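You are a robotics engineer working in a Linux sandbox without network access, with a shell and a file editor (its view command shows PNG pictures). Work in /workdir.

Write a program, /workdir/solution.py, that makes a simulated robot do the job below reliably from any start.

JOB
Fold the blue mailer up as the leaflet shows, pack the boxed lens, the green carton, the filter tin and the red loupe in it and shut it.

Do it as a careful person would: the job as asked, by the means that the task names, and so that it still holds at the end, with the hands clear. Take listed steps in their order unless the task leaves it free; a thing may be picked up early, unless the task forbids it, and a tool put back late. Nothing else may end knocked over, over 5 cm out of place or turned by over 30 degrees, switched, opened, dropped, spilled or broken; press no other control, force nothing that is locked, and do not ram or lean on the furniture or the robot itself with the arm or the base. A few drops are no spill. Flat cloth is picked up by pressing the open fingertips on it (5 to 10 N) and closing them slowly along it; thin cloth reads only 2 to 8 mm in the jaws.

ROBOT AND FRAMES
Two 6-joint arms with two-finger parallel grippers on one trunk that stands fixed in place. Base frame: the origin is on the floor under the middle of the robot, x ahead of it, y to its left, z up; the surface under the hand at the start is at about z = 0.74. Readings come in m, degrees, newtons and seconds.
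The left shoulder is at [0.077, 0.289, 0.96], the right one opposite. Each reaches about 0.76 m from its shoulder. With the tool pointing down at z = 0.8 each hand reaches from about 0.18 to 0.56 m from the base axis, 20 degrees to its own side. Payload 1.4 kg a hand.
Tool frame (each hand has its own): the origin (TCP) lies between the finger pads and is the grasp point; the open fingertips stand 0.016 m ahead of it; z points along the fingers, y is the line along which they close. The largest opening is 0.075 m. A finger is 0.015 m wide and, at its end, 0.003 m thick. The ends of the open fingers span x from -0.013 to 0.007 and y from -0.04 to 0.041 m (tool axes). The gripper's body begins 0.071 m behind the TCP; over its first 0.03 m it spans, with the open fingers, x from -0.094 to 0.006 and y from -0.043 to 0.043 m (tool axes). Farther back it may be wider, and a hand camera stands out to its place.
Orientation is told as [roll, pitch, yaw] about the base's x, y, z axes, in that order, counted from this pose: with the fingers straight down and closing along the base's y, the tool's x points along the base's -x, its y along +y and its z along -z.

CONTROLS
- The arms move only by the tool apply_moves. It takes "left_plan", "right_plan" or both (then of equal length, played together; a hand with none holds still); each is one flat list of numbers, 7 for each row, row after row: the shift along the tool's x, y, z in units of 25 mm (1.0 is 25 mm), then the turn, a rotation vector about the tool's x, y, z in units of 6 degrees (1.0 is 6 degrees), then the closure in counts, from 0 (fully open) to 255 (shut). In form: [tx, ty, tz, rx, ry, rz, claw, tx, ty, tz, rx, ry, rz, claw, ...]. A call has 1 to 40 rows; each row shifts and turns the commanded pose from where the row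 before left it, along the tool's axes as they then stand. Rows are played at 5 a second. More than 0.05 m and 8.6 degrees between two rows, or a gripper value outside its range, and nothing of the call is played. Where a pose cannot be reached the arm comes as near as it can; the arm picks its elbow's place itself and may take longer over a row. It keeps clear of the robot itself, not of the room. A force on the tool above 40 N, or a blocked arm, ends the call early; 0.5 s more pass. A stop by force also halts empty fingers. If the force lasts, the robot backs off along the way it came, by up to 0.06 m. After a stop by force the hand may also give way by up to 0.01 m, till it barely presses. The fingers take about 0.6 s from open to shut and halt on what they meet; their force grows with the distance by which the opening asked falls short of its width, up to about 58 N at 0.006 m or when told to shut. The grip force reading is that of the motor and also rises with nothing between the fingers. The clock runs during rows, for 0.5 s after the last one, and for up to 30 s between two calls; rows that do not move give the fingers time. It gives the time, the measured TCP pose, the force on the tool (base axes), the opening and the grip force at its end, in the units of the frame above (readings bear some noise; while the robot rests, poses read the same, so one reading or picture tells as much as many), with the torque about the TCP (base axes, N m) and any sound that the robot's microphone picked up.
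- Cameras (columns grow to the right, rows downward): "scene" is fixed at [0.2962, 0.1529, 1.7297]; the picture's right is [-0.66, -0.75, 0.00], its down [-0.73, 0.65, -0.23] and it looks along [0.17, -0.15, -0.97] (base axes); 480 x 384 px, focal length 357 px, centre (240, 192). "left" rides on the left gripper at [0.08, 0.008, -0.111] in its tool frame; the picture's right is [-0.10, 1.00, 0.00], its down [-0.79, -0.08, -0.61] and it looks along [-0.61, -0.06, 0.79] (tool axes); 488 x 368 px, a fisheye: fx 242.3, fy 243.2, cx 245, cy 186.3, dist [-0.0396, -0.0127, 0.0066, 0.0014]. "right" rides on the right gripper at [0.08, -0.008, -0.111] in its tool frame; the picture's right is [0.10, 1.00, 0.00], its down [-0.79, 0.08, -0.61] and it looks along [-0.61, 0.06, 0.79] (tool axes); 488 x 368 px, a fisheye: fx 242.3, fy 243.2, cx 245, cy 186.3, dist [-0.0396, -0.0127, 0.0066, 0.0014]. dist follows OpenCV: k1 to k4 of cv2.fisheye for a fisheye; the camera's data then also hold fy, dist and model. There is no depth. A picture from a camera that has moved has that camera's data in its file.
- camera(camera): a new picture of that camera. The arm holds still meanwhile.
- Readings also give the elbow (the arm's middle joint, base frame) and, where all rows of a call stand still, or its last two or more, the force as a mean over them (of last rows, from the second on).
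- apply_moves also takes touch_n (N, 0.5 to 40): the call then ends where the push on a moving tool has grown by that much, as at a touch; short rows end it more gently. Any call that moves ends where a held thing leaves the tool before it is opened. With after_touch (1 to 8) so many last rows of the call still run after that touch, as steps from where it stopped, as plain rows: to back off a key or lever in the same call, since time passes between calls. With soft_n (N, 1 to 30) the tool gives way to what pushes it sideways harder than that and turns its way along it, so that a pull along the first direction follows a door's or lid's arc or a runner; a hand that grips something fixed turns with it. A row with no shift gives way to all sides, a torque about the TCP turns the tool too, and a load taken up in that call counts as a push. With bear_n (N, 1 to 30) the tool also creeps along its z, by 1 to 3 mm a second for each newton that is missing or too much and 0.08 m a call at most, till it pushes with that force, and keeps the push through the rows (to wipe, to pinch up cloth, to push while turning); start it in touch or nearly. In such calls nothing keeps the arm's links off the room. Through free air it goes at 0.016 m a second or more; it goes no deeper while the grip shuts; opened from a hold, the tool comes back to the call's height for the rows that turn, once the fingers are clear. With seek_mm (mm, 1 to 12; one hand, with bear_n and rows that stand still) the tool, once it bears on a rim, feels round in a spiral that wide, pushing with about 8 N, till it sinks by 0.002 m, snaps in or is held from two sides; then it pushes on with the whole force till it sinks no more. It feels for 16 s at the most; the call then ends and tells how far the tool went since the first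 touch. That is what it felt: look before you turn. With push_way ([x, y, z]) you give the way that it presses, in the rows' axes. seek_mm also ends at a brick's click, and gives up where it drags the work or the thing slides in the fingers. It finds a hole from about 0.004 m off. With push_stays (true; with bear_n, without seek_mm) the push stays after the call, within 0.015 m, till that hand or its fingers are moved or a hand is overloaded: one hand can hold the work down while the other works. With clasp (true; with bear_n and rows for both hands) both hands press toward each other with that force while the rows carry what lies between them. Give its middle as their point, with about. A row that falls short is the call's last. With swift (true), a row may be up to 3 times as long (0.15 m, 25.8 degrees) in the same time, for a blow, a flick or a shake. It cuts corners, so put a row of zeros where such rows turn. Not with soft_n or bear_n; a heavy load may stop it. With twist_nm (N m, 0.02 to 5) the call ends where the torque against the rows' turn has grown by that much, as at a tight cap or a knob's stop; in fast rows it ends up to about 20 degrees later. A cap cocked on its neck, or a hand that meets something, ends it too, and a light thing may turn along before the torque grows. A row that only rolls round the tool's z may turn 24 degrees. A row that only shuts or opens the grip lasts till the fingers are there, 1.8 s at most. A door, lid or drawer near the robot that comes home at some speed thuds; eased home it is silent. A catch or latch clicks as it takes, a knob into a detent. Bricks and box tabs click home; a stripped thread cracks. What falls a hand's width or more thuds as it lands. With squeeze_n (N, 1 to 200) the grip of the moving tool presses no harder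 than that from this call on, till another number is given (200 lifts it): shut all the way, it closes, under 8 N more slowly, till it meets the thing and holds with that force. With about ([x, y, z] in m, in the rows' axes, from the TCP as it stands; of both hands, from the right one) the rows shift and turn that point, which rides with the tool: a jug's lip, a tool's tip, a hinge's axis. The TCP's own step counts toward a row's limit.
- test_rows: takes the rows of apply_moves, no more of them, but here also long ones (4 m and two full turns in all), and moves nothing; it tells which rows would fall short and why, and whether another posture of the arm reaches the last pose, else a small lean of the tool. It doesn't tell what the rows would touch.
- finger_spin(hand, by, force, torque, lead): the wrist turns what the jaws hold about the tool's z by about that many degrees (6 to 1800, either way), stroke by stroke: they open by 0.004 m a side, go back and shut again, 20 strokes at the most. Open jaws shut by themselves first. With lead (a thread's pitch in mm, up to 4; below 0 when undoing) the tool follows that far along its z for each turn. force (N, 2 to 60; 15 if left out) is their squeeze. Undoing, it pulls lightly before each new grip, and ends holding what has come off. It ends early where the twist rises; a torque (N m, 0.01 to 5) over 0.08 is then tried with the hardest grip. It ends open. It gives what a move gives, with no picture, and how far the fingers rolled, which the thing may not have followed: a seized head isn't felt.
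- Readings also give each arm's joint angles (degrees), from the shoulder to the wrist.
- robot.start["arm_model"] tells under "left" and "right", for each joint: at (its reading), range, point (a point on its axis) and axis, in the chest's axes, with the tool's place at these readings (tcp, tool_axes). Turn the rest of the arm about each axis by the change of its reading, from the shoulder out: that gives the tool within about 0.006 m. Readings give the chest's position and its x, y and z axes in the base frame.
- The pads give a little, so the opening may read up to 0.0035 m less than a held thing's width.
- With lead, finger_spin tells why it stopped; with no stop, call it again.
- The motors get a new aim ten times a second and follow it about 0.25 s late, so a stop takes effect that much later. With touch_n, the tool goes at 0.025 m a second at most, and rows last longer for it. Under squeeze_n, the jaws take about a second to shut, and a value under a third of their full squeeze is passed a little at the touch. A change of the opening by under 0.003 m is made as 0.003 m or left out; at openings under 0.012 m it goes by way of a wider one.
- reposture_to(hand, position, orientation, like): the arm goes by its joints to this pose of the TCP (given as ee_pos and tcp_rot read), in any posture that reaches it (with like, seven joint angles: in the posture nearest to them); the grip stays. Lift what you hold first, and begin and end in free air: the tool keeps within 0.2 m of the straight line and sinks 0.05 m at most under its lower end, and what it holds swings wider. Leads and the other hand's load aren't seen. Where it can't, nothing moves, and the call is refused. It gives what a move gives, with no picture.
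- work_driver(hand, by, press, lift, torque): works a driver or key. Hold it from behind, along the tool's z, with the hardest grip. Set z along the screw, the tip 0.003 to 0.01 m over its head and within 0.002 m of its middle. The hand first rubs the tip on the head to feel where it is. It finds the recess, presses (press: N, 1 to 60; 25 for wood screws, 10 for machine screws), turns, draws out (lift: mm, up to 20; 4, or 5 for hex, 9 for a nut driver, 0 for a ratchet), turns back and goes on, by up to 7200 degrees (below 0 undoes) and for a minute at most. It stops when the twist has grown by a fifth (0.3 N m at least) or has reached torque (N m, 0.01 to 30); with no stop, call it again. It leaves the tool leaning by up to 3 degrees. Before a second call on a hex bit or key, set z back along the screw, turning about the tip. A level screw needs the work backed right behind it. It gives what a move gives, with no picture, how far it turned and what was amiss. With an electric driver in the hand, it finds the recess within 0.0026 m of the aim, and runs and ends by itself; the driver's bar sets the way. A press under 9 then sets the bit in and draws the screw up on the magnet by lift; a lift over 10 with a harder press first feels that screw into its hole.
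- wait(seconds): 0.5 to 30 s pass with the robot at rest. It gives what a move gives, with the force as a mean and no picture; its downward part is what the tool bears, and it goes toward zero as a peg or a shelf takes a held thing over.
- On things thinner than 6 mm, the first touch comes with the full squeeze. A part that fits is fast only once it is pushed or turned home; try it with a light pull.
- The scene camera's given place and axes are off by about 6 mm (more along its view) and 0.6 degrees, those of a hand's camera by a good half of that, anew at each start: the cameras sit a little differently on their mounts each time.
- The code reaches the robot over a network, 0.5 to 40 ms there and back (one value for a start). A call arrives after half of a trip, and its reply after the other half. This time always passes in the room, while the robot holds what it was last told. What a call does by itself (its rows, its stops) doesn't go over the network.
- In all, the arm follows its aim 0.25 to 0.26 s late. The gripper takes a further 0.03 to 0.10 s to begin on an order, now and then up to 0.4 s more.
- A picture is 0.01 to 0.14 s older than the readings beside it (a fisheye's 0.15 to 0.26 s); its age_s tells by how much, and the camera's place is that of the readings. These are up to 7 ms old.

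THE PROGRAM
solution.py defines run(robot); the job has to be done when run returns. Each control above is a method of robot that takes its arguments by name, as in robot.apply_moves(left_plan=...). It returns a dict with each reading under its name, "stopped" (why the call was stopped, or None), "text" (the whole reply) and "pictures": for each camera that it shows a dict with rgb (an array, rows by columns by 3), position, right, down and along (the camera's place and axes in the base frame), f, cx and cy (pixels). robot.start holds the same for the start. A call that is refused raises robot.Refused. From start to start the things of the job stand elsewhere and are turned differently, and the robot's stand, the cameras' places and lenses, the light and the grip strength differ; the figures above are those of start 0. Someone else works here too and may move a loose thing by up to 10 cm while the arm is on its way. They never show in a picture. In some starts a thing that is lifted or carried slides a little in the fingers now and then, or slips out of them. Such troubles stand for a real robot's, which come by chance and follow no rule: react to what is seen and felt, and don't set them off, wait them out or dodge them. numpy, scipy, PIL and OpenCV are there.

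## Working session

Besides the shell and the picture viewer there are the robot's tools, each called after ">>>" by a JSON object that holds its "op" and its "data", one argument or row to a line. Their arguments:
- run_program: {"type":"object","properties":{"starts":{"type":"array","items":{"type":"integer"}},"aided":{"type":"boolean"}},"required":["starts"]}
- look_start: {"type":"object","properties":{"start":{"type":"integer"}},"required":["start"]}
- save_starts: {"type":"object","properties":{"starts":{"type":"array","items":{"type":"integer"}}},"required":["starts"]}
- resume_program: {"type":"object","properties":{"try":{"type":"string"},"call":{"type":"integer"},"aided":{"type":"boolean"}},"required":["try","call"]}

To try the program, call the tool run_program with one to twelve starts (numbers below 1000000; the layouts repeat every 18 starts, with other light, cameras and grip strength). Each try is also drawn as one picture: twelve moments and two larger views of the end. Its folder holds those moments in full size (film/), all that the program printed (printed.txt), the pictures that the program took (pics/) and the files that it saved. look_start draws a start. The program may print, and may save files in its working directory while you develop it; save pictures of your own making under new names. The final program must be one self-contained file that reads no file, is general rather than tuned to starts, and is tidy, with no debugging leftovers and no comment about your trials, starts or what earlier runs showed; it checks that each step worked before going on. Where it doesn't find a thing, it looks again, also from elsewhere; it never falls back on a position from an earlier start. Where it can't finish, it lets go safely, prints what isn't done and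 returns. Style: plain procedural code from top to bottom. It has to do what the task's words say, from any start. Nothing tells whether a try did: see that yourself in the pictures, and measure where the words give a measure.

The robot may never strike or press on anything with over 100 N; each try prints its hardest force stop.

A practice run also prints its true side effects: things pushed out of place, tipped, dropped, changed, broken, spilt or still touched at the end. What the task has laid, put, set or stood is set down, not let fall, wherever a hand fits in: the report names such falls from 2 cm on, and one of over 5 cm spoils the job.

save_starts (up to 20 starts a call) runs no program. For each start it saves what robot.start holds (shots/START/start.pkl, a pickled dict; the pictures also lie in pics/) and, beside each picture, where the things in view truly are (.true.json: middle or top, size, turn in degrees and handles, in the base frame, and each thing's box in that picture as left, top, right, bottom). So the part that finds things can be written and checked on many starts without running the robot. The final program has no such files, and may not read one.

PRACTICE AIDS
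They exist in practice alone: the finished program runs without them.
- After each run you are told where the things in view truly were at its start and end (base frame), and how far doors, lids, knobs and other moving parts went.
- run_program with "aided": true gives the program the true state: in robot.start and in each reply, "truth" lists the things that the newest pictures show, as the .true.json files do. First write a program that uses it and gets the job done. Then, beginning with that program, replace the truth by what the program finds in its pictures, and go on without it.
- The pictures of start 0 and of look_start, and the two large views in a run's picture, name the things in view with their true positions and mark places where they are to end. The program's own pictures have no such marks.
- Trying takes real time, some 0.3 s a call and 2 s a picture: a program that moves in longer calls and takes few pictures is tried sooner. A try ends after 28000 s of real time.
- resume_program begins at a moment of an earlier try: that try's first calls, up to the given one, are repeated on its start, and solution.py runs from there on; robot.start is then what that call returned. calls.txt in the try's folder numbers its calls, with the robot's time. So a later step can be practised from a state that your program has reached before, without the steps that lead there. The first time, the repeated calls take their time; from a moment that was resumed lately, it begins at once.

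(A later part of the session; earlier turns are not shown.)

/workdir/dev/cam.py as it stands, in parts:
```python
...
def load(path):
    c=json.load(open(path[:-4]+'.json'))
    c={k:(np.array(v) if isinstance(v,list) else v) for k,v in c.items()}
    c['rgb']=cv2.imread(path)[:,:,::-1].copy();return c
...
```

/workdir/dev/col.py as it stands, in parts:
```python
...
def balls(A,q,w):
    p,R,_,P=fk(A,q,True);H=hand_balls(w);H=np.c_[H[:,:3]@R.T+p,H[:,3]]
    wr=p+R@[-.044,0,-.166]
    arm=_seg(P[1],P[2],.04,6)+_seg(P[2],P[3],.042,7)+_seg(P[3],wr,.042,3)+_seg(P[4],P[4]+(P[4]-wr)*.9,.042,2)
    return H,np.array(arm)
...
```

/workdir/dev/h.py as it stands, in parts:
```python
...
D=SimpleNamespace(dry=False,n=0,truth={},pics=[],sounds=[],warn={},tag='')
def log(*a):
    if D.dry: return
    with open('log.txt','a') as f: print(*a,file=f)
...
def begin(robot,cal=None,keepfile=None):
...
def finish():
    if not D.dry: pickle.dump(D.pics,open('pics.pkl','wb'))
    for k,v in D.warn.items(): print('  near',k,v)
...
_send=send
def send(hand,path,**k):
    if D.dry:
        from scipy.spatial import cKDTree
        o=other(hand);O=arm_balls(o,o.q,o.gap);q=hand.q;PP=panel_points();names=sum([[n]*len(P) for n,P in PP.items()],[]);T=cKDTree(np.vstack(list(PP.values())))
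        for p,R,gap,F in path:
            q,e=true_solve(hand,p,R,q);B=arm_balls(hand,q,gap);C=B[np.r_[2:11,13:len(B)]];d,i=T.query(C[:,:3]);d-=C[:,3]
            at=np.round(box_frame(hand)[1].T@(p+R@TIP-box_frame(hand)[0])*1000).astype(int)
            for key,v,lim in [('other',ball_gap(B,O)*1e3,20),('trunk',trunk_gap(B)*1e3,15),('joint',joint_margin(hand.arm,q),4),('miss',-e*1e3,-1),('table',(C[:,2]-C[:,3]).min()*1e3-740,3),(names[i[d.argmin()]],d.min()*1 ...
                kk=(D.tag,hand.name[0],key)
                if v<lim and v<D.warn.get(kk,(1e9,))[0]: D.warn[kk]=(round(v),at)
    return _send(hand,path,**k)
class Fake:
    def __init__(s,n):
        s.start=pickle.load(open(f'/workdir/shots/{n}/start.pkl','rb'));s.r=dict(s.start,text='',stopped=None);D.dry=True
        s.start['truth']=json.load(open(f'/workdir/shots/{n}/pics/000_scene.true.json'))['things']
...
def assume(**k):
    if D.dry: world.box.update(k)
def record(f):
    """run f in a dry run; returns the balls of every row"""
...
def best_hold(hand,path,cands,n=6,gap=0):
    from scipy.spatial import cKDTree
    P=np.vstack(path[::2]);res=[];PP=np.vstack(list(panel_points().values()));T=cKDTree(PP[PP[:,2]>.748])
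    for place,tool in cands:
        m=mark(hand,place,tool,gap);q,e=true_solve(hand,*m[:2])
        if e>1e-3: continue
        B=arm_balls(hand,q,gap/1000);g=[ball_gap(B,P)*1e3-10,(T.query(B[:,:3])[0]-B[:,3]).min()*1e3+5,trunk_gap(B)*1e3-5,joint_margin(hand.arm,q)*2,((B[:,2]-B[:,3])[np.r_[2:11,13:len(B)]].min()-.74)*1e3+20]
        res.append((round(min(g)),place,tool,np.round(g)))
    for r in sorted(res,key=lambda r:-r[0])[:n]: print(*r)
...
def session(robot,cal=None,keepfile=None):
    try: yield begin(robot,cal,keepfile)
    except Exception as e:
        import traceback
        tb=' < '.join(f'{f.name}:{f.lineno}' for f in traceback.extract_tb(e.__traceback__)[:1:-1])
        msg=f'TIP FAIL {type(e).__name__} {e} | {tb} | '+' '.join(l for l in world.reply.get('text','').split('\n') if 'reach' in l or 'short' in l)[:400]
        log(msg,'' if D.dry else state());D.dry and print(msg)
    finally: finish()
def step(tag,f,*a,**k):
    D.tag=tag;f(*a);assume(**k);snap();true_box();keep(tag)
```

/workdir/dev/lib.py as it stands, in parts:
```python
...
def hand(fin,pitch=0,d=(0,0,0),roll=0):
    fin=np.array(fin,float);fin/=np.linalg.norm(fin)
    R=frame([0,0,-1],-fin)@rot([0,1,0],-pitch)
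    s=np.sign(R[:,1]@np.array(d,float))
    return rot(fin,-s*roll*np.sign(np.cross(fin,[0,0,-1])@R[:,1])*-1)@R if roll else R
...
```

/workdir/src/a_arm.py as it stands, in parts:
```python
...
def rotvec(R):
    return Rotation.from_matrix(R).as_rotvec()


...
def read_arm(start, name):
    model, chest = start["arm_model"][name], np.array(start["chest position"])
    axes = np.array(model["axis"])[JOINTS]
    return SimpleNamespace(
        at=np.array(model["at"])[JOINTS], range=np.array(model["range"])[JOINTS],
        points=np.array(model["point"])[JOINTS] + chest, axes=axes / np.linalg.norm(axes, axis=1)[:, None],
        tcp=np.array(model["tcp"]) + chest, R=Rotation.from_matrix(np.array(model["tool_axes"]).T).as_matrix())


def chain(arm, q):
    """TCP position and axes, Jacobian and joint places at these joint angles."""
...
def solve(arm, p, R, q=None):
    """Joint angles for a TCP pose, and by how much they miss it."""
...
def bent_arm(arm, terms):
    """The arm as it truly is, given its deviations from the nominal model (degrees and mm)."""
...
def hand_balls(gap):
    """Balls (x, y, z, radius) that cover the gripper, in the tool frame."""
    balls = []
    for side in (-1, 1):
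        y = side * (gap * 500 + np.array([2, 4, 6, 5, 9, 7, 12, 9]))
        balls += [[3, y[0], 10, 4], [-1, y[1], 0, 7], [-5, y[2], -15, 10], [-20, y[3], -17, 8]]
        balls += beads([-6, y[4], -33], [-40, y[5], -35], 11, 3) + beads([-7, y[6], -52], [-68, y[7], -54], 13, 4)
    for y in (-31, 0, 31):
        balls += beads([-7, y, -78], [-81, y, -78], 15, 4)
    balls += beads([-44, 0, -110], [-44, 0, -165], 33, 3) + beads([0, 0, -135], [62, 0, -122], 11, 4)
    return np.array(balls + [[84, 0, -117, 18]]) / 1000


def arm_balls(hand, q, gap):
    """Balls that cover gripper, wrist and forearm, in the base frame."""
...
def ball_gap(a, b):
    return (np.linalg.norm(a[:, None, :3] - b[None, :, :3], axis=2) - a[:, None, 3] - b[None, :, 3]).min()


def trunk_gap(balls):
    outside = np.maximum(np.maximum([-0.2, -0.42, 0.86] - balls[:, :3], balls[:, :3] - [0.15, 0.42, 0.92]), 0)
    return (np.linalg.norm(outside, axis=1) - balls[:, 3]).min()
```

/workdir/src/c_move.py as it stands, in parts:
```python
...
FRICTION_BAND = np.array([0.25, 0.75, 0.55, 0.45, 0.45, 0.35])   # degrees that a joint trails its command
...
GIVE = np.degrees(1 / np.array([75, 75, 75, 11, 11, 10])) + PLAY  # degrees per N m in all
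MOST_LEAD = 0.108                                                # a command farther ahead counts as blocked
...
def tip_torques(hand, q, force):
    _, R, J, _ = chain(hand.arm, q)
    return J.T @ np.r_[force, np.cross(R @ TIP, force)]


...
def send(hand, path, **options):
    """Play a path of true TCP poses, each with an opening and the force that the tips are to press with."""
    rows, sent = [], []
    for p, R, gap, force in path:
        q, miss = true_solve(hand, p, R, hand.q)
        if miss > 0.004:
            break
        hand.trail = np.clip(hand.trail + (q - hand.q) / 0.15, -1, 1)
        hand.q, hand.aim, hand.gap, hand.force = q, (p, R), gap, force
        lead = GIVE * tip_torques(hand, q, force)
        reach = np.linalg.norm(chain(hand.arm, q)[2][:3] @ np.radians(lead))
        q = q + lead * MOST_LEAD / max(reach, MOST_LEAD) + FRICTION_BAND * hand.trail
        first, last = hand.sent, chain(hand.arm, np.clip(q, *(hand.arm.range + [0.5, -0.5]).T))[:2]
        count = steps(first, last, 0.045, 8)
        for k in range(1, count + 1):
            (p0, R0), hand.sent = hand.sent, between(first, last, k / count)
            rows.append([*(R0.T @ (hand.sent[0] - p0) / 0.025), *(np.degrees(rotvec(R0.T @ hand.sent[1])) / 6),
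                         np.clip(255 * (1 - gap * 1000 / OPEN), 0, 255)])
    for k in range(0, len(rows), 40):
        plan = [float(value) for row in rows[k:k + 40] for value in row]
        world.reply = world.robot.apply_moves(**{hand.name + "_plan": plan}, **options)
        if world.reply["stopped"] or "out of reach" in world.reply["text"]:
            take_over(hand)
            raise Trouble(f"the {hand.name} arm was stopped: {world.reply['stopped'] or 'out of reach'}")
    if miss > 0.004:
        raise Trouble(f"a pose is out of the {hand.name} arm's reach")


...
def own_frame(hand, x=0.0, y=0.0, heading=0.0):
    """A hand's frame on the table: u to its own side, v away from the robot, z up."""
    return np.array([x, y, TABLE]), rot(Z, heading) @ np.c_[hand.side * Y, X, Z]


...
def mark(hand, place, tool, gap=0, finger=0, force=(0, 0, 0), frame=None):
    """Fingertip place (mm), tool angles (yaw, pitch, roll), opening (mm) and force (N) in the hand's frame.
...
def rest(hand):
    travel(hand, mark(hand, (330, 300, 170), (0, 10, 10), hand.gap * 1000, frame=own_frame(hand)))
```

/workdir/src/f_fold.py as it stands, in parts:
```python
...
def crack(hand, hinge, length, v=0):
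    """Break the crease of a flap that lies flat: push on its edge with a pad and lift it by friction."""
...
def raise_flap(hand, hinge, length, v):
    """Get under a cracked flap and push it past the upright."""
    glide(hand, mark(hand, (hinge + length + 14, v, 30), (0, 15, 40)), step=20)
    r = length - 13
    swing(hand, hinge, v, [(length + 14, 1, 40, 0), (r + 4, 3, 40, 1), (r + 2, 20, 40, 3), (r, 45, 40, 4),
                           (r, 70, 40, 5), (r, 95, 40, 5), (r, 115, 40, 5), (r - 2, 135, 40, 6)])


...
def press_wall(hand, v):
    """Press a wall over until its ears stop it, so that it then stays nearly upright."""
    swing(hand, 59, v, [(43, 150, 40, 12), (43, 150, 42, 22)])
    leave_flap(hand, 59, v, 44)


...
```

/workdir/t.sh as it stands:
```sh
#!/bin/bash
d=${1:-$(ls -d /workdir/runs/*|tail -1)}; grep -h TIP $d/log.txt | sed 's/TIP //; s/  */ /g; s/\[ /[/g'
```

>>> {"op": "resume_program", "data": {
  "try": "037_start4",
  "call": 41,
  "aided": true
}}

```text
start 4: the program ran to its end; ended at 123 s after 2 calls; force stops 0; side effects: none; picture: runs/038_start4/film.png
truly, at the start (base frame, m): blue mailer middle [0.368, 0.029, 0.741], turned -2.0 degrees; boxed lens middle [0.557, 0.261, 0.753], turned -4.0 degrees; blue mailer inside top [0.368, 0.033, 0.743], turned -2.0 degrees; green carton middle [0.381, 0.359, 0.751], turned -169.0 degrees; filter tin middle [0.271, -0.317, 0.75], turned -48.0 degrees; red loupe middle [0.526, -0.381, 0.754], turned -46.0 degrees; blue mailer lid middle [0.374, 0.204, 0.741], turned to -0.0 degrees (shut 90.0, open 0.0); blue mailer back wall middle [0.371, 0.117, 0.741], turned to -0.0 degrees (shut 90.0, open 0.0); blue mailer left lid wing middle [0.271, 0.209,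 0.741], turned to 0.0 degrees (shut 90.0, open 0.0); blue mailer front wall middle [0.364, -0.058, 0.741], turned to 0.0 degrees (shut 90.0, open 0.0); blue mailer left back ear middle [0.255, 0.12, 0.741], turned to 0.0 degrees (shut 90.0, open 0.0); blue mailer tuck flap middle [0.377, 0.286, 0.741], turned to -0.0 degrees (shut 90.0, open 0.0); blue mailer right lid wing middle [0.478, 0.201, 0.741], turned to 0.0 degrees (shut 90.0, open 0.0); blue mailer right back ear middle [0.487, 0.111, 0.741], turned to 0.0 degrees (shut 90.0, open 0.0); blue mailer right front ear middle [0.48, -0.062, 0.741], turned to -0.0 degrees (shut 90.0, open 0.0); blue mailer left front ear middle [0.248, -0.053, 0.741], turned to -0.0 degrees (shut 90.0, open 0.0)
truly, at the end (base frame, m): blue mailer middle [0.367, 0.026, 0.741], turned -2.0 degrees; boxed lens middle [0.557, 0.261, 0.753], turned -4.0 degrees; blue mailer inside top [0.368, 0.03, 0.743], turned -2.0 degrees; green carton middle [0.381, 0.36, 0.751], turned -169.0 degrees; filter tin middle [0.271, -0.317, 0.75], turned -48.0 degrees; red loupe middle [0.526, -0.381, 0.754], turned -46.0 degrees; blue mailer left outer wall middle [0.245, 0.031, 0.742], turned to 0.0 degrees (shut 90.0, open 0.0); blue mailer left front ear middle [0.248, -0.056, 0.742], turned to 0.0 degrees (shut 90.0, open 0.0); blue mailer left back ear middle [0.254, 0.097, 0.769], turned to -7.9 degrees (shut 90.0, open 0.0); blue mailer left wall top middle [0.213, 0.032, 0.742], turned to -0.0 degrees (shut 90.0, open 0.0); blue mailer front wall middle [0.364, -0.061, 0.742], turned to 1.1 degrees (shut 90.0, open 0.0); blue mailer back wall middle [0.37, 0.089, 0.77], turned to 83.0 degrees (shut 90.0, open 0.0); blue mailer left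 lid wing middle [0.267, 0.103, 0.857], turned to 0.1 degrees (shut 90.0, open 0.0); blue mailer lid middle [0.37, 0.099, 0.856], turned to 0.1 degrees (shut 90.0, open 0.0); blue mailer left inner wall middle [0.181, 0.033, 0.742], turned to -0.0 degrees (shut 90.0, open 0.0); blue mailer tuck flap middle [0.37, 0.081, 0.918], turned to 85.5 degrees (shut 90.0, open 0.0)
truly, parts that move: blue mailer lid turns from 90 (shut) to 0 (open) degrees: -0 at the start, -0.3 to 12.7 on the way, 0.1 at the end; blue mailer back wall turns from 90 (shut) to 0 (open) degrees: -0 at the start, -0 to 145.5 on the way, 83 at the end; blue mailer left lid wing turns from 90 (shut) to 0 (open) degrees: 0 at the start, 0 to 0.1 on the way, 0.1 at the end; blue mailer front wall turns from 90 (shut) to 0 (open) degrees: 0 at the start, 0 to 1.1 on the way, 1.1 at the end; blue mailer left back ear turns from 90 (shut) to 0 (open) degrees: 0 at the start, -16.1 to 0 on the way, -7.9 at the end; blue mailer tuck flap turns from 90 (shut) to 0 (open) degrees: -0 at the start, -0 to 172 on the way, 85.5 at the end; blue mailer right lid wing turns from 90 (shut) to 0 (open) degrees: 0 at the start, 0 to 0.1 on the way, 0.1 at the end; blue mailer right back ear turns from 90 (shut) to 0 (open) degrees: 0 at the start, -16.1 to 0 on the way, -7.9 at the end
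```

```bash
cd /workdir; ./t.sh
```

```text
FAIL Trouble the left arm was stopped: out of reach | send:75 < send:81 < travel:124 < hold:5 < fold_front_wall:108 < step:128 | left hand out of reach, approached as far as the arm can: row 33 (row 33: the arm would meet the robot's body; short by 0.01 m and 1.0 degrees) back=83 tuck=86 bearR=-8 bearL=-8 X=367 Y=26 yaw=-2
```

```bash
cd /workdir; cat > solution.py <<'E'
exec(open('/workdir/dev/h.py').read())
import re
def run(robot):
  with session(robot,keepfile=('037','back')) as (L,R):
    for tool in [(30,38,-8),(0,38,0),(0,20,0),(0,0,0),(90,30,0),(0,15,40)]:
     for u,z in [(30,5),(30,40),(30,110),(150,40)]:
      P=[];Q=[]
      for v in range(380,180,-8):
        m=mark(L,(u,v,z),tool,frame=own_frame(L));q,e=solve(L.arm,*m[:2]);P.append(m[:2]);Q.append(q)
      rows=[];p0,R0=L.sent
      for p,Rr in P: rows+=[*(R0.T@(p-p0)/.025),*(np.degrees(rotvec(R0.T@Rr))/6),255];p0,R0=p,Rr
      t=robot.test_rows(left_plan=[float(x) for x in rows])['text']
      k=re.search(r'row (\d+): ([^;)]*)',t)
      if not k: log('TIP',tool,u,z,t[:100]);continue
      i=int(k.group(1))-1;L.true=bent_arm(L.arm,np.zeros(60));B=arm_balls(L,Q[i],0)
      o=np.maximum(np.maximum([-0.2,-0.42,0.86]-B[:,:3],B[:,:3]-[0.15,0.42,0.92]),0);g=np.linalg.norm(o,axis=1)-B[:,3];j=g.argmin();j2=(B[:,0]-B[:,3]).argmin()
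      log('TIP',tool,u,z,'v',380-8*i,k.group(2)[-12:],'gap',round(g[j]*1e3),j,np.round(B[j]*1e3).astype(int))
E
```

```text
(no output)
```

>>> {"op": "resume_program", "data": {
  "try": "037_start4",
  "call": 41
}}

```text
start 4: the program ran to its end; ended at 117 s after 25 calls; force stops 0; side effects: none; picture: runs/039_start4/film.png
truly, at the start (base frame, m): blue mailer middle [0.368, 0.029, 0.741], turned -2.0 degrees; boxed lens middle [0.557, 0.261, 0.753], turned -4.0 degrees; blue mailer inside top [0.368, 0.033, 0.743], turned -2.0 degrees; green carton middle [0.381, 0.359, 0.751], turned -169.0 degrees; filter tin middle [0.271, -0.317, 0.75], turned -48.0 degrees; red loupe middle [0.526, -0.381, 0.754], turned -46.0 degrees; blue mailer lid middle [0.374, 0.204, 0.741], turned to -0.0 degrees (shut 90.0, open 0.0); blue mailer back wall middle [0.371, 0.117, 0.741], turned to -0.0 degrees (shut 90.0, open 0.0); blue mailer left lid wing middle [0.271, 0.209, 0.741], turned to 0.0 degrees (shut 90.0, open 0.0); blue mailer front wall middle [0.364, -0.058, 0.741], turned to 0.0 degrees (shut 90.0, open 0.0); blue mailer left back ear middle [0.255, 0.12, 0.741], turned to 0.0 degrees (shut 90.0, open 0.0); blue mailer tuck flap middle [0.377, 0.286, 0.741], turned to -0.0 degrees (shut 90.0, open 0.0); blue mailer right lid wing middle [0.478, 0.201, 0.741], turned to 0.0 degrees (shut 90.0, open 0.0); blue mailer right back ear middle [0.487, 0.111, 0.741], turned to 0.0 degrees (shut 90.0, open 0.0); blue mailer right front ear middle [0.48, -0.062, 0.741], turned to -0.0 degrees (shut 90.0, open 0.0); blue mailer left front ear middle [0.248, -0.053, 0.741], turned to -0.0 degrees (shut 90.0, open 0.0)
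truly, at the end (base frame, m): blue mailer middle [0.367, 0.026, 0.741], turned -2.0 degrees; boxed lens middle [0.557, 0.261, 0.753], turned -4.0 degrees; blue mailer inside top [0.368, 0.03, 0.743], turned -2.0 degrees; green carton middle [0.381, 0.36, 0.751], turned -169.0 degrees; filter tin middle [0.271, -0.317, 0.75], turned -48.0 degrees; red loupe middle [0.526, -0.381, 0.754], turned -46.0 degrees; blue mailer left lid wing middle [0.267, 0.103, 0.857], turned to 0.1 degrees (shut 90.0, open 0.0); blue mailer lid middle [0.37, 0.099, 0.856], turned to 0.1 degrees (shut 90.0, open 0.0); blue mailer tuck flap middle [0.37, 0.081, 0.918], turned to 85.5 degrees (shut 90.0, open 0.0); blue mailer left back ear middle [0.254, 0.097, 0.769], turned to -7.9 degrees (shut 90.0, open 0.0); blue mailer back wall middle [0.37, 0.089, 0.77], turned to 83.0 degrees (shut 90.0, open 0.0); blue mailer right lid wing middle [0.473, 0.095, 0.857], turned to 0.1 degrees (shut 90.0, open 0.0); blue mailer front wall middle [0.364, -0.061, 0.742], turned to 1.1 degrees (shut 90.0, open 0.0); blue mailer left front ear middle [0.248, -0.056, 0.742], turned to 0.0 degrees (shut 90.0, open 0.0); blue mailer right back ear middle [0.486, 0.088, 0.769], turned to -7.9 degrees (shut 90.0, open 0.0); blue mailer left outer wall middle [0.245, 0.031, 0.742], turned to 0.0 degrees (shut 90.0, open 0.0)
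truly, parts that move: blue mailer lid turns from 90 (shut) to 0 (open) degrees: -0 at the start, -0 to 0.1 on the way, 0.1 at the end; blue mailer back wall turns from 90 (shut) to 0 (open) degrees: -0 at the start, -0 to 83 on the way, 83 at the end; blue mailer left lid wing turns from 90 (shut) to 0 (open) degrees: 0 at the start, 0 to 0.1 on the way, 0.1 at the end; blue mailer front wall turns from 90 (shut) to 0 (open) degrees: 0 at the start, 0 to 1.1 on the way, 1.1 at the end; blue mailer left back ear turns from 90 (shut) to 0 (open) degrees: 0 at the start, -7.9 to 0 on the way, -7.9 at the end; blue mailer tuck flap turns from 90 (shut) to 0 (open) degrees: -0 at the start, -0 to 85.5 on the way, 85.5 at the end; blue mailer right lid wing turns from 90 (shut) to 0 (open) degrees: 0 at the start, 0 to 0.1 on the way, 0.1 at the end; blue mailer right back ear turns from 90 (shut) to 0 (open) degrees: 0 at the start, -7.9 to 0 on the way, -7.9 at the end
```

```bash
cd /workdir; ./t.sh
```

```text
(30, 38, -8) 30 5 v 300 robot's body gap 27 50 [214 62 946 42]
(30, 38, -8) 30 40 v 300 robot's body gap 17 41 [172 95 833 18]
(30, 38, -8) 30 110 every row is in reach
(30, 38, -8) 150 40 v 300 robot's body gap 17 41 [172 215 833 18]
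(0, 38, 0) 30 5 v 316 robot's body gap 46 40 [187 30 816 11]
(0, 38, 0) 30 40 v 324 robot's body gap 22 41 [181 30 834 18]
(0, 38, 0) 30 110 every row is in reach
(0, 38, 0) 150 40 v 316 robot's body gap 17 41 [173 150 834 18]
(0, 20, 0) 30 5 v 300 robot's body gap 18 41 [180 30 840 18]
(0, 20, 0) 30 40 v 188 robot's body gap -18 41 [68 30 875 18]
(0, 20, 0) 30 110 every row is in reach
(0, 20, 0) 150 40 v 188 robot's body gap -18 41 [68 150 875 18]
(0, 0, 0) 30 5 every row is in reach
(0, 0, 0) 30 40 every row is in reach
(0, 0, 0) 30 110 every row is in reach
(0, 0, 0) 150 40 every row is in reach
(90, 30, 0) 30 5 v 196 robot's body gap 0 25 [165 2 867 15]
(90, 30, 0) 30 40 v 196 robot's body gap 0 22 [165 66 865 15]
(90, 30, 0) 30 110 every row is in reach
(90, 30, 0) 150 40 v 196 robot's body gap 0 25 [165 122 902 15]
(0, 15, 40) 30 5 v 292 robot's body gap 28 41 [181 98 826 18]
(0, 15, 40) 30 40 v 284 robot's body gap 5 41 [173 98 861 18]
(0, 15, 40) 30 110 every row is in reach
(0, 15, 40) 150 40 v 284 robot's body gap 5 41 [173 218 861 18]
```

```bash
cd /workdir
python3 - <<'E'
import pickle
print({tuple(pickle.load(open(f'/workdir/shots/{n}/start.pkl','rb'))['chest position'])[2] for n in range(18)})
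s=open('src/a_arm.py').read()
s=s.replace("[-0.2, -0.42, 0.86] - balls[:, :3], balls[:, :3] - [0.15, 0.42, 0.92]","[-0.2, -0.42, 0.5] - balls[:, :3], balls[:, :3] - [0.155, 0.42, 0.87]").replace("[[84, 0, -117, 18]]","[[88, 0, -119, 22]]")
open('src/a_arm.py','w').write(s)
s=open('src/c_move.py').read()
s=s.replace("""def send(hand""","""def lead(hand, q, force):
    \"\"\"How far the joint commands have to lie ahead for the fingertips to press with this force.\"\"\"
    ahead = GIVE * tip_torques(hand, q, force)
    return ahead * MOST_LEAD / max(np.linalg.norm(chain(hand.arm, q)[2][:3] @ np.radians(ahead)), MOST_LEAD)


def send(hand""").replace("""        lead = GIVE * tip_torques(hand, q, force)
        reach = np.linalg.norm(chain(hand.arm, q)[2][:3] @ np.radians(lead))
        q = q + lead * MOST_LEAD / max(reach, MOST_LEAD) + FRICTION_BAND * hand.trail
""","""        q = q + lead(hand, q, force) + FRICTION_BAND * hand.trail
""")
open('src/c_move.py','w').write(s)
s=open('dev/h.py').read()
s=s.replace("('trunk',trunk_gap(B)*1e3,15)","('trunk',min(trunk_gap(B),trunk_gap(arm_balls(hand,q+lead(hand,q,F),gap)))*1e3,12),('cmdother',ball_gap(arm_balls(hand,q+lead(hand,q,F),gap),arm_balls(o,o.q+lead(o,o.q,o.force),o.gap))*1e3,10)")
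s=s.replace("trunk_gap(B)*1e3-5,","min(trunk_gap(B),trunk_gap(arm_balls(hand,q+lead(hand,q,-20*Z),gap/1000)))*1e3+3,")
open('dev/h.py','w').write(s)
E
cat > /tmp/a.py <<'E'
exec(open('/workdir/dev/h.py').read())
L,R=begin(Fake(4),'B4');rest(L);rest(R);assume(tuck=88,back=83,bearL=-8,bearR=-8,x=.365,y=0.0)
for v,ws in ((55,(-70,-50,-30)),(-40,(55,75))):
  rest(R)
  path=record(lambda:(crack(R,59,58,v),raise_flap(R,59,58,v),press_wall(R,v)))
  print(v);best_hold(L,path[12:],[((u,w,1),(y,p,r)) for u in (12,24) for w in ws for y in (-60,-30,0,30,60) for p in (-10,0,12,25,38) for r in (-15,0,15)],5)
E
cd /tmp; python3 a.py
```

```text
{0.96, 0.9601, 0.9598, 0.9599, 0.9602}
55
6 (12, -70, 1) (60, 25, -15) [11.  6.  8. 96. 41.]
-1 (12, -50, 1) (60, 25, -15) [ -1.   0.  25. 102.  41.]
-1 (24, -70, 1) (60, 25, -15) [20. -1.  7. 91. 41.]
-3 (24, -50, 1) (60, 25, -15) [ 9. -3. 25. 97. 41.]
-4 (12, -70, 1) (60, 38, -15) [34. -4. -4. 68. 40.]
-40
6 (24, 75, 1) (0, 0, 0) [  8.   6. 151.  35.  45.]
0 (12, 75, 1) (60, 12, 15) [ 11.   0. 160.  48.  44.]
0 (24, 75, 1) (60, 12, 15) [ 21.  -0. 168.  51.  44.]
-2 (12, 75, 1) (0, 0, 0) [ -2.  18. 140.  29.  45.]
-4 (12, 75, 1) (0, -10, 15) [ 49.  -4. 121.   5.  41.]
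```

```bash
cd /workdir; cat > /tmp/a.py <<'E'
exec(open('/workdir/dev/h.py').read())
L,R=begin(Fake(4),'B4');rest(L);rest(R);assume(tuck=88,back=83,bearL=-8,bearR=-8,x=.365,y=-0.02,yaw=-33)
for v,ws in ((55,(-80,-65)),):
  rest(R)
  path=record(lambda:(crack(R,59,58,v),raise_flap(R,59,58,v),press_wall(R,v)))
  print(v);best_hold(L,path[12:],[((u,w,1),(y,p,r)) for u in (12,20) for w in ws for y in (-15,0,15,30,45) for p in (30,38,43) for r in (-15,-8,0,10)],6)
for x,y,yaw in [(.365,-.02,-33),(.42,-.02,-33),(.365,-.06,-33)]:
  print(x,y,yaw);D.warn={};world.box=dict(x=x,y=y,yaw=yaw);world.far=x+.23
  try:
    rest(L);rest(R);step('tuck',fold_tuck,L,tuck=94);step('back',fold_back_wall,L,back=83,tuck=88)
    D.tag='front';crack(R,59,58,55);raise_flap(R,59,58,55);press_wall(R,55)
  except Trouble as e: print(D.tag,e)
  finish()
E
cd /tmp; python3 a.py
```

```text
55
12 (12, -80, 1) (45, 30, -15) [12. 17. 32. 75. 40.]
11 (12, -65, 1) (30, 43, -15) [14. 11. 15. 61. 39.]
9 (20, -80, 1) (45, 30, -15) [17.  9. 36. 74. 40.]
8 (20, -65, 1) (30, 38, -15) [11.  8. 19. 69. 40.]
7 (12, -80, 1) (30, 38, -8) [20.  7.  7. 66. 41.]
7 (12, -80, 1) (45, 38, -15) [29.  7. 27. 62. 39.]
0.365 -0.02 -33
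tuck a pose is out of the left arm's reach
0.42 -0.02 -33
tuck a pose is out of the left arm's reach
0.365 -0.06 -33
tuck a pose is out of the left arm's reach
```

```bash
cd /workdir; cat > /tmp/a.py <<'E'
exec(open('/workdir/dev/h.py').read())
L,R=begin(Fake(4),'B4');rest(L);rest(R);assume(tuck=88,back=83,bearL=-8,bearR=-8,x=.365,y=-0.02,yaw=-12)
for v,ws in ((60,(-80,-65)),):
  rest(R)
  path=record(lambda:(crack(R,59,58,v),raise_flap(R,59,58,v),press_wall(R,v)))
  print(v);best_hold(L,path[12:],[((u,w,1),(y,p,r)) for u in (10,18) for w in ws for y in (45,55,65,75) for p in (15,22,30) for r in (-28,-20,-12)],6)
for x,y,yaw in [(.365,-.02,-12),(.42,-.02,-12),(.42,-.02,0),(.365,-.05,-12)]:
  print(x,y,yaw);D.warn={};world.box=dict(x=x,y=y,yaw=yaw);world.far=x+.23
  try:
    rest(L);rest(R);step('tuck',fold_tuck,L,tuck=94);step('back',fold_back_wall,L,back=83,tuck=88)
    D.tag='front';crack(R,59,58,60);raise_flap(R,59,58,60);press_wall(R,60)
  except Trouble as e: print(D.tag,e)
  D.warn={k:v for k,v in D.warn.items() if k[2] not in PANELS};finish()
E
cd /tmp; python3 a.py
```

```text
60
14 (18, -80, 1) (65, 22, -20) [20. 15. 14. 90. 39.]
13 (10, -80, 1) (65, 22, -20) [14. 16. 13. 93. 40.]
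12 (10, -65, 1) (55, 30, -20) [15. 16. 12. 87. 39.]
12 (18, -80, 1) (55, 22, -12) [ 14.  12.  20. 100.  41.]
11 (18, -65, 1) (55, 30, -20) [22. 11. 13. 84. 39.]
9 (10, -80, 1) (55, 30, -12) [24. 13.  9. 85. 41.]
0.365 -0.02 -12
  near ('tuck', 'l', 'cmdother') (-4, array([236,   0,  45]))
  near ('tuck', 'l', 'other') (14, array([236,   0,  45]))
0.42 -0.02 -12
  near ('tuck', 'l', 'cmdother') (-12, array([236,   0,  45]))
  near ('tuck', 'l', 'other') (14, array([236,   0,  45]))
0.42 -0.02 0
  near ('tuck', 'l', 'cmdother') (-4, array([236,   0,  45]))
  near ('tuck', 'l', 'other') (15, array([236,   0,  45]))
0.365 -0.05 -12
  near ('tuck', 'l', 'cmdother') (-3, array([236,   0,  45]))
  near ('tuck', 'l', 'other') (15, array([236,   0,  45]))
```

```bash
cd /workdir; cat solution.py; cat src/f_fold.py; cat t.sh
```

```text
exec(open('/workdir/dev/h.py').read())
import re
def run(robot):
  with session(robot,keepfile=('037','back')) as (L,R):
    for tool in [(30,38,-8),(0,38,0),(0,20,0),(0,0,0),(90,30,0),(0,15,40)]:
     for u,z in [(30,5),(30,40),(30,110),(150,40)]:
      P=[];Q=[]
      for v in range(380,180,-8):
        m=mark(L,(u,v,z),tool,frame=own_frame(L));q,e=solve(L.arm,*m[:2]);P.append(m[:2]);Q.append(q)
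      rows=[];p0,R0=L.sent
      for p,Rr in P: rows+=[*(R0.T@(p-p0)/.025),*(np.degrees(rotvec(R0.T@Rr))/6),255];p0,R0=p,Rr
      t=robot.test_rows(left_plan=[float(x) for x in rows])['text']
      k=re.search(r'row (\d+): ([^;)]*)',t)
      if not k: log('TIP',tool,u,z,t[:100]);continue
      i=int(k.group(1))-1;L.true=bent_arm(L.arm,np.zeros(60));B=arm_balls(L,Q[i],0)
      o=np.maximum(np.maximum([-0.2,-0.42,0.86]-B[:,:3],B[:,:3]-[0.15,0.42,0.92]),0);g=np.linalg.norm(o,axis=1)-B[:,3];j=g.argmin();j2=(B[:,0]-B[:,3]).argmin()
      log('TIP',tool,u,z,'v',380-8*i,k.group(2)[-12:],'gap',round(g[j]*1e3),j,np.round(B[j]*1e3).astype(int))
# ---------------------------------------------------------------- folding

def hold(hand, u, v, tool, push=0, load=20, z=1, aside=0):
    """Press the card down with the shut fingertips."""
    travel(hand, mark(hand, (u - aside, v, z + 30), tool))
    glide(hand, mark(hand, (u, v, z), tool), mark(hand, (u, v, z), tool, force=(-push, 0, -load)))


def let_go(hand, shift=(0, 0, 90)):
    glide(hand, shifted(hand, (0, 0, 3)))
    glide(hand, shifted(hand, shift), step=20)
    rest(hand)


def crack(hand, hinge, length, v=0):
    """Break the crease of a flap that lies flat: push on its edge with a pad and lift it by friction."""
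    def pad(r, z, push=0, lift=0):
        return mark(hand, (hinge + r, v, z), (0, 0, 12), 57, 1, (-push, 0, lift))

    travel(hand, pad(length + 9, 90))
    glide(hand, pad(length + 9, 15), step=20)
    path = [pad(length + 9, 0), pad(length + 5, 0, 0, -2)] + [pad(length - 2, 0, push, -2) for push in (3, 5, 8, 13)]
    for angle, push, lift in ((7, 13, 1.4), (13, 13, 2), (22, 13, 1.4), (36, 13, -1.5), (50, 12.4, -3.5)):
        r, z = polar(length - 2, angle)
        path.append(pad(r, z + 2, push, lift))
    glide(hand, *path, step=4)
    note(hand, 'crack', 1)
    glide(hand, pad(r + 3, z, 2), pad(length + 25, z + 5), step=8)
    glide(hand, pad(length + 25, 80), step=20)


def swing(hand, hinge, v, stations, pitch=15):
    """Push a flap round with the shut fingertips. A station: radius, angle, the hand's roll, force."""
    marks = []
    for radius, angle, roll, force in stations:
        cos, sin = polar(1, angle)
        marks.append(mark(hand, (hinge + radius * cos, v, radius * sin + 1.5), (0, pitch, roll),
                          force=(-force * sin, 0, force * cos)))
    glide(hand, *marks)
    note(hand, stations[-1][:2])


def raise_flap(hand, hinge, length, v):
    """Get under a cracked flap and push it past the upright."""
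    glide(hand, mark(hand, (hinge + length + 14, v, 30), (0, 15, 40)), step=20)
    r = length - 13
    swing(hand, hinge, v, [(length + 14, 1, 40, 0), (r + 4, 3, 40, 1), (r + 2, 20, 40, 3), (r, 45, 40, 4),
                           (r, 70, 40, 5), (r, 95, 40, 5), (r, 115, 40, 5), (r - 2, 135, 40, 6)])


def leave_flap(hand, hinge, v, radius):
    """Let a flap that is pressed over come back slowly."""
    swing(hand, hinge, v, [(radius, 140, 40, 3), (radius - 2, 115, 40, 0), (radius, 90, 40, 0), (radius + 10, 60, 40, 0)])


def fold_double(hand, hinge, length):
    """Fold a flap right over onto its neighbour, so that it then stays a little past the upright."""
    crack(hand, hinge, length)
    raise_flap(hand, hinge, length, 0)
    r = length - 16
    swing(hand, hinge, 0, [(r, 160, 35, 7), (r, 178, 32, 8), (r, 178, 32, 14)])
    leave_flap(hand, hinge, 0, r)
    let_go(hand)
    let_go(other(hand), (0, 0, 40))


def press_wall(hand, v):
    """Press a wall over until its ears stop it, so that it then stays nearly upright."""
    swing(hand, 59, v, [(43, 150, 40, 12), (43, 150, 42, 22)])
    leave_flap(hand, 59, v, 44)


def lift_by_flap(hand, hinge, length, angle):
    """Break the crease of a flat panel: take the flap that stands at its end and lift it."""
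    def grip(z, gap, turn=0):
        r, z = rot(Z, turn)[:2, :2] @ [length - 4, z]
        return mark(hand, (hinge + r, 0, z), (0, 10, -0.7 * turn), gap)

    travel(hand, grip(100, 45))
    glide(hand, grip(24, 45), step=12)
    glide(hand, grip(24, 0), grip(24, 0), grip(24, 0), grip(24, 0))
    glide(hand, *(grip(24, 0, turn) for turn in np.linspace(5, angle, 5)))
    note(hand, 'lifted')
    glide(hand, grip(24, 0, angle / 2.5), step=10)
    glide(hand, *[grip(24, 45, angle / 2.5)] * 3, grip(90, 45, angle / 2.5), step=12)


def fold_tuck(hand):
    hold(other(hand), -160, 0, (90, 42, 0), push=6)
    fold_double(hand, 232, 51)


def fold_back_wall(hand):
    hold(other(hand), 44, 0, (0, 10, 53))
    lift_by_flap(hand, 59, 173, 42)
    glide(hand, mark(hand, (262, 0, 110), (0, 15, 45)), mark(hand, (262, 0, 20), (0, 15, 45)), step=20)
    note(hand, 'rest')
    swing(hand, 59, 0, [(200, 4, 45, 0), (160, 7, 48, 0), (155, 25, 50, 1), (140, 42, 50, 1)])
    swing(hand, 59, 0, [(95, 55, 50, 2), (50, 72, 45, 4), (47, 95, 40, 5), (47, 112, 40, 5), (43, 126, 40, 6)])
    world.box["back"] = 132
    let_go(other(hand), (90, 0, 25))
    press_wall(hand, 0)
    world.box["back"] = 82
    let_go(hand, (150, 0, 0))


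def fold_front_wall(hand):
    hold(other(hand), 14, -65, (30, 38, -8), push=4, aside=30)
    crack(hand, 59, 58, 50)
    raise_flap(hand, 59, 58, 50)
    press_wall(hand, 50)
    world.box["front"] = 82
    let_go(hand)
    let_go(other(hand), (-30, 0, 30))


#!/bin/bash
d=${1:-$(ls -d /workdir/runs/*|tail -1)}; grep -h TIP $d/log.txt | sed 's/TIP //; s/  */ /g; s/\[ /[/g'
```

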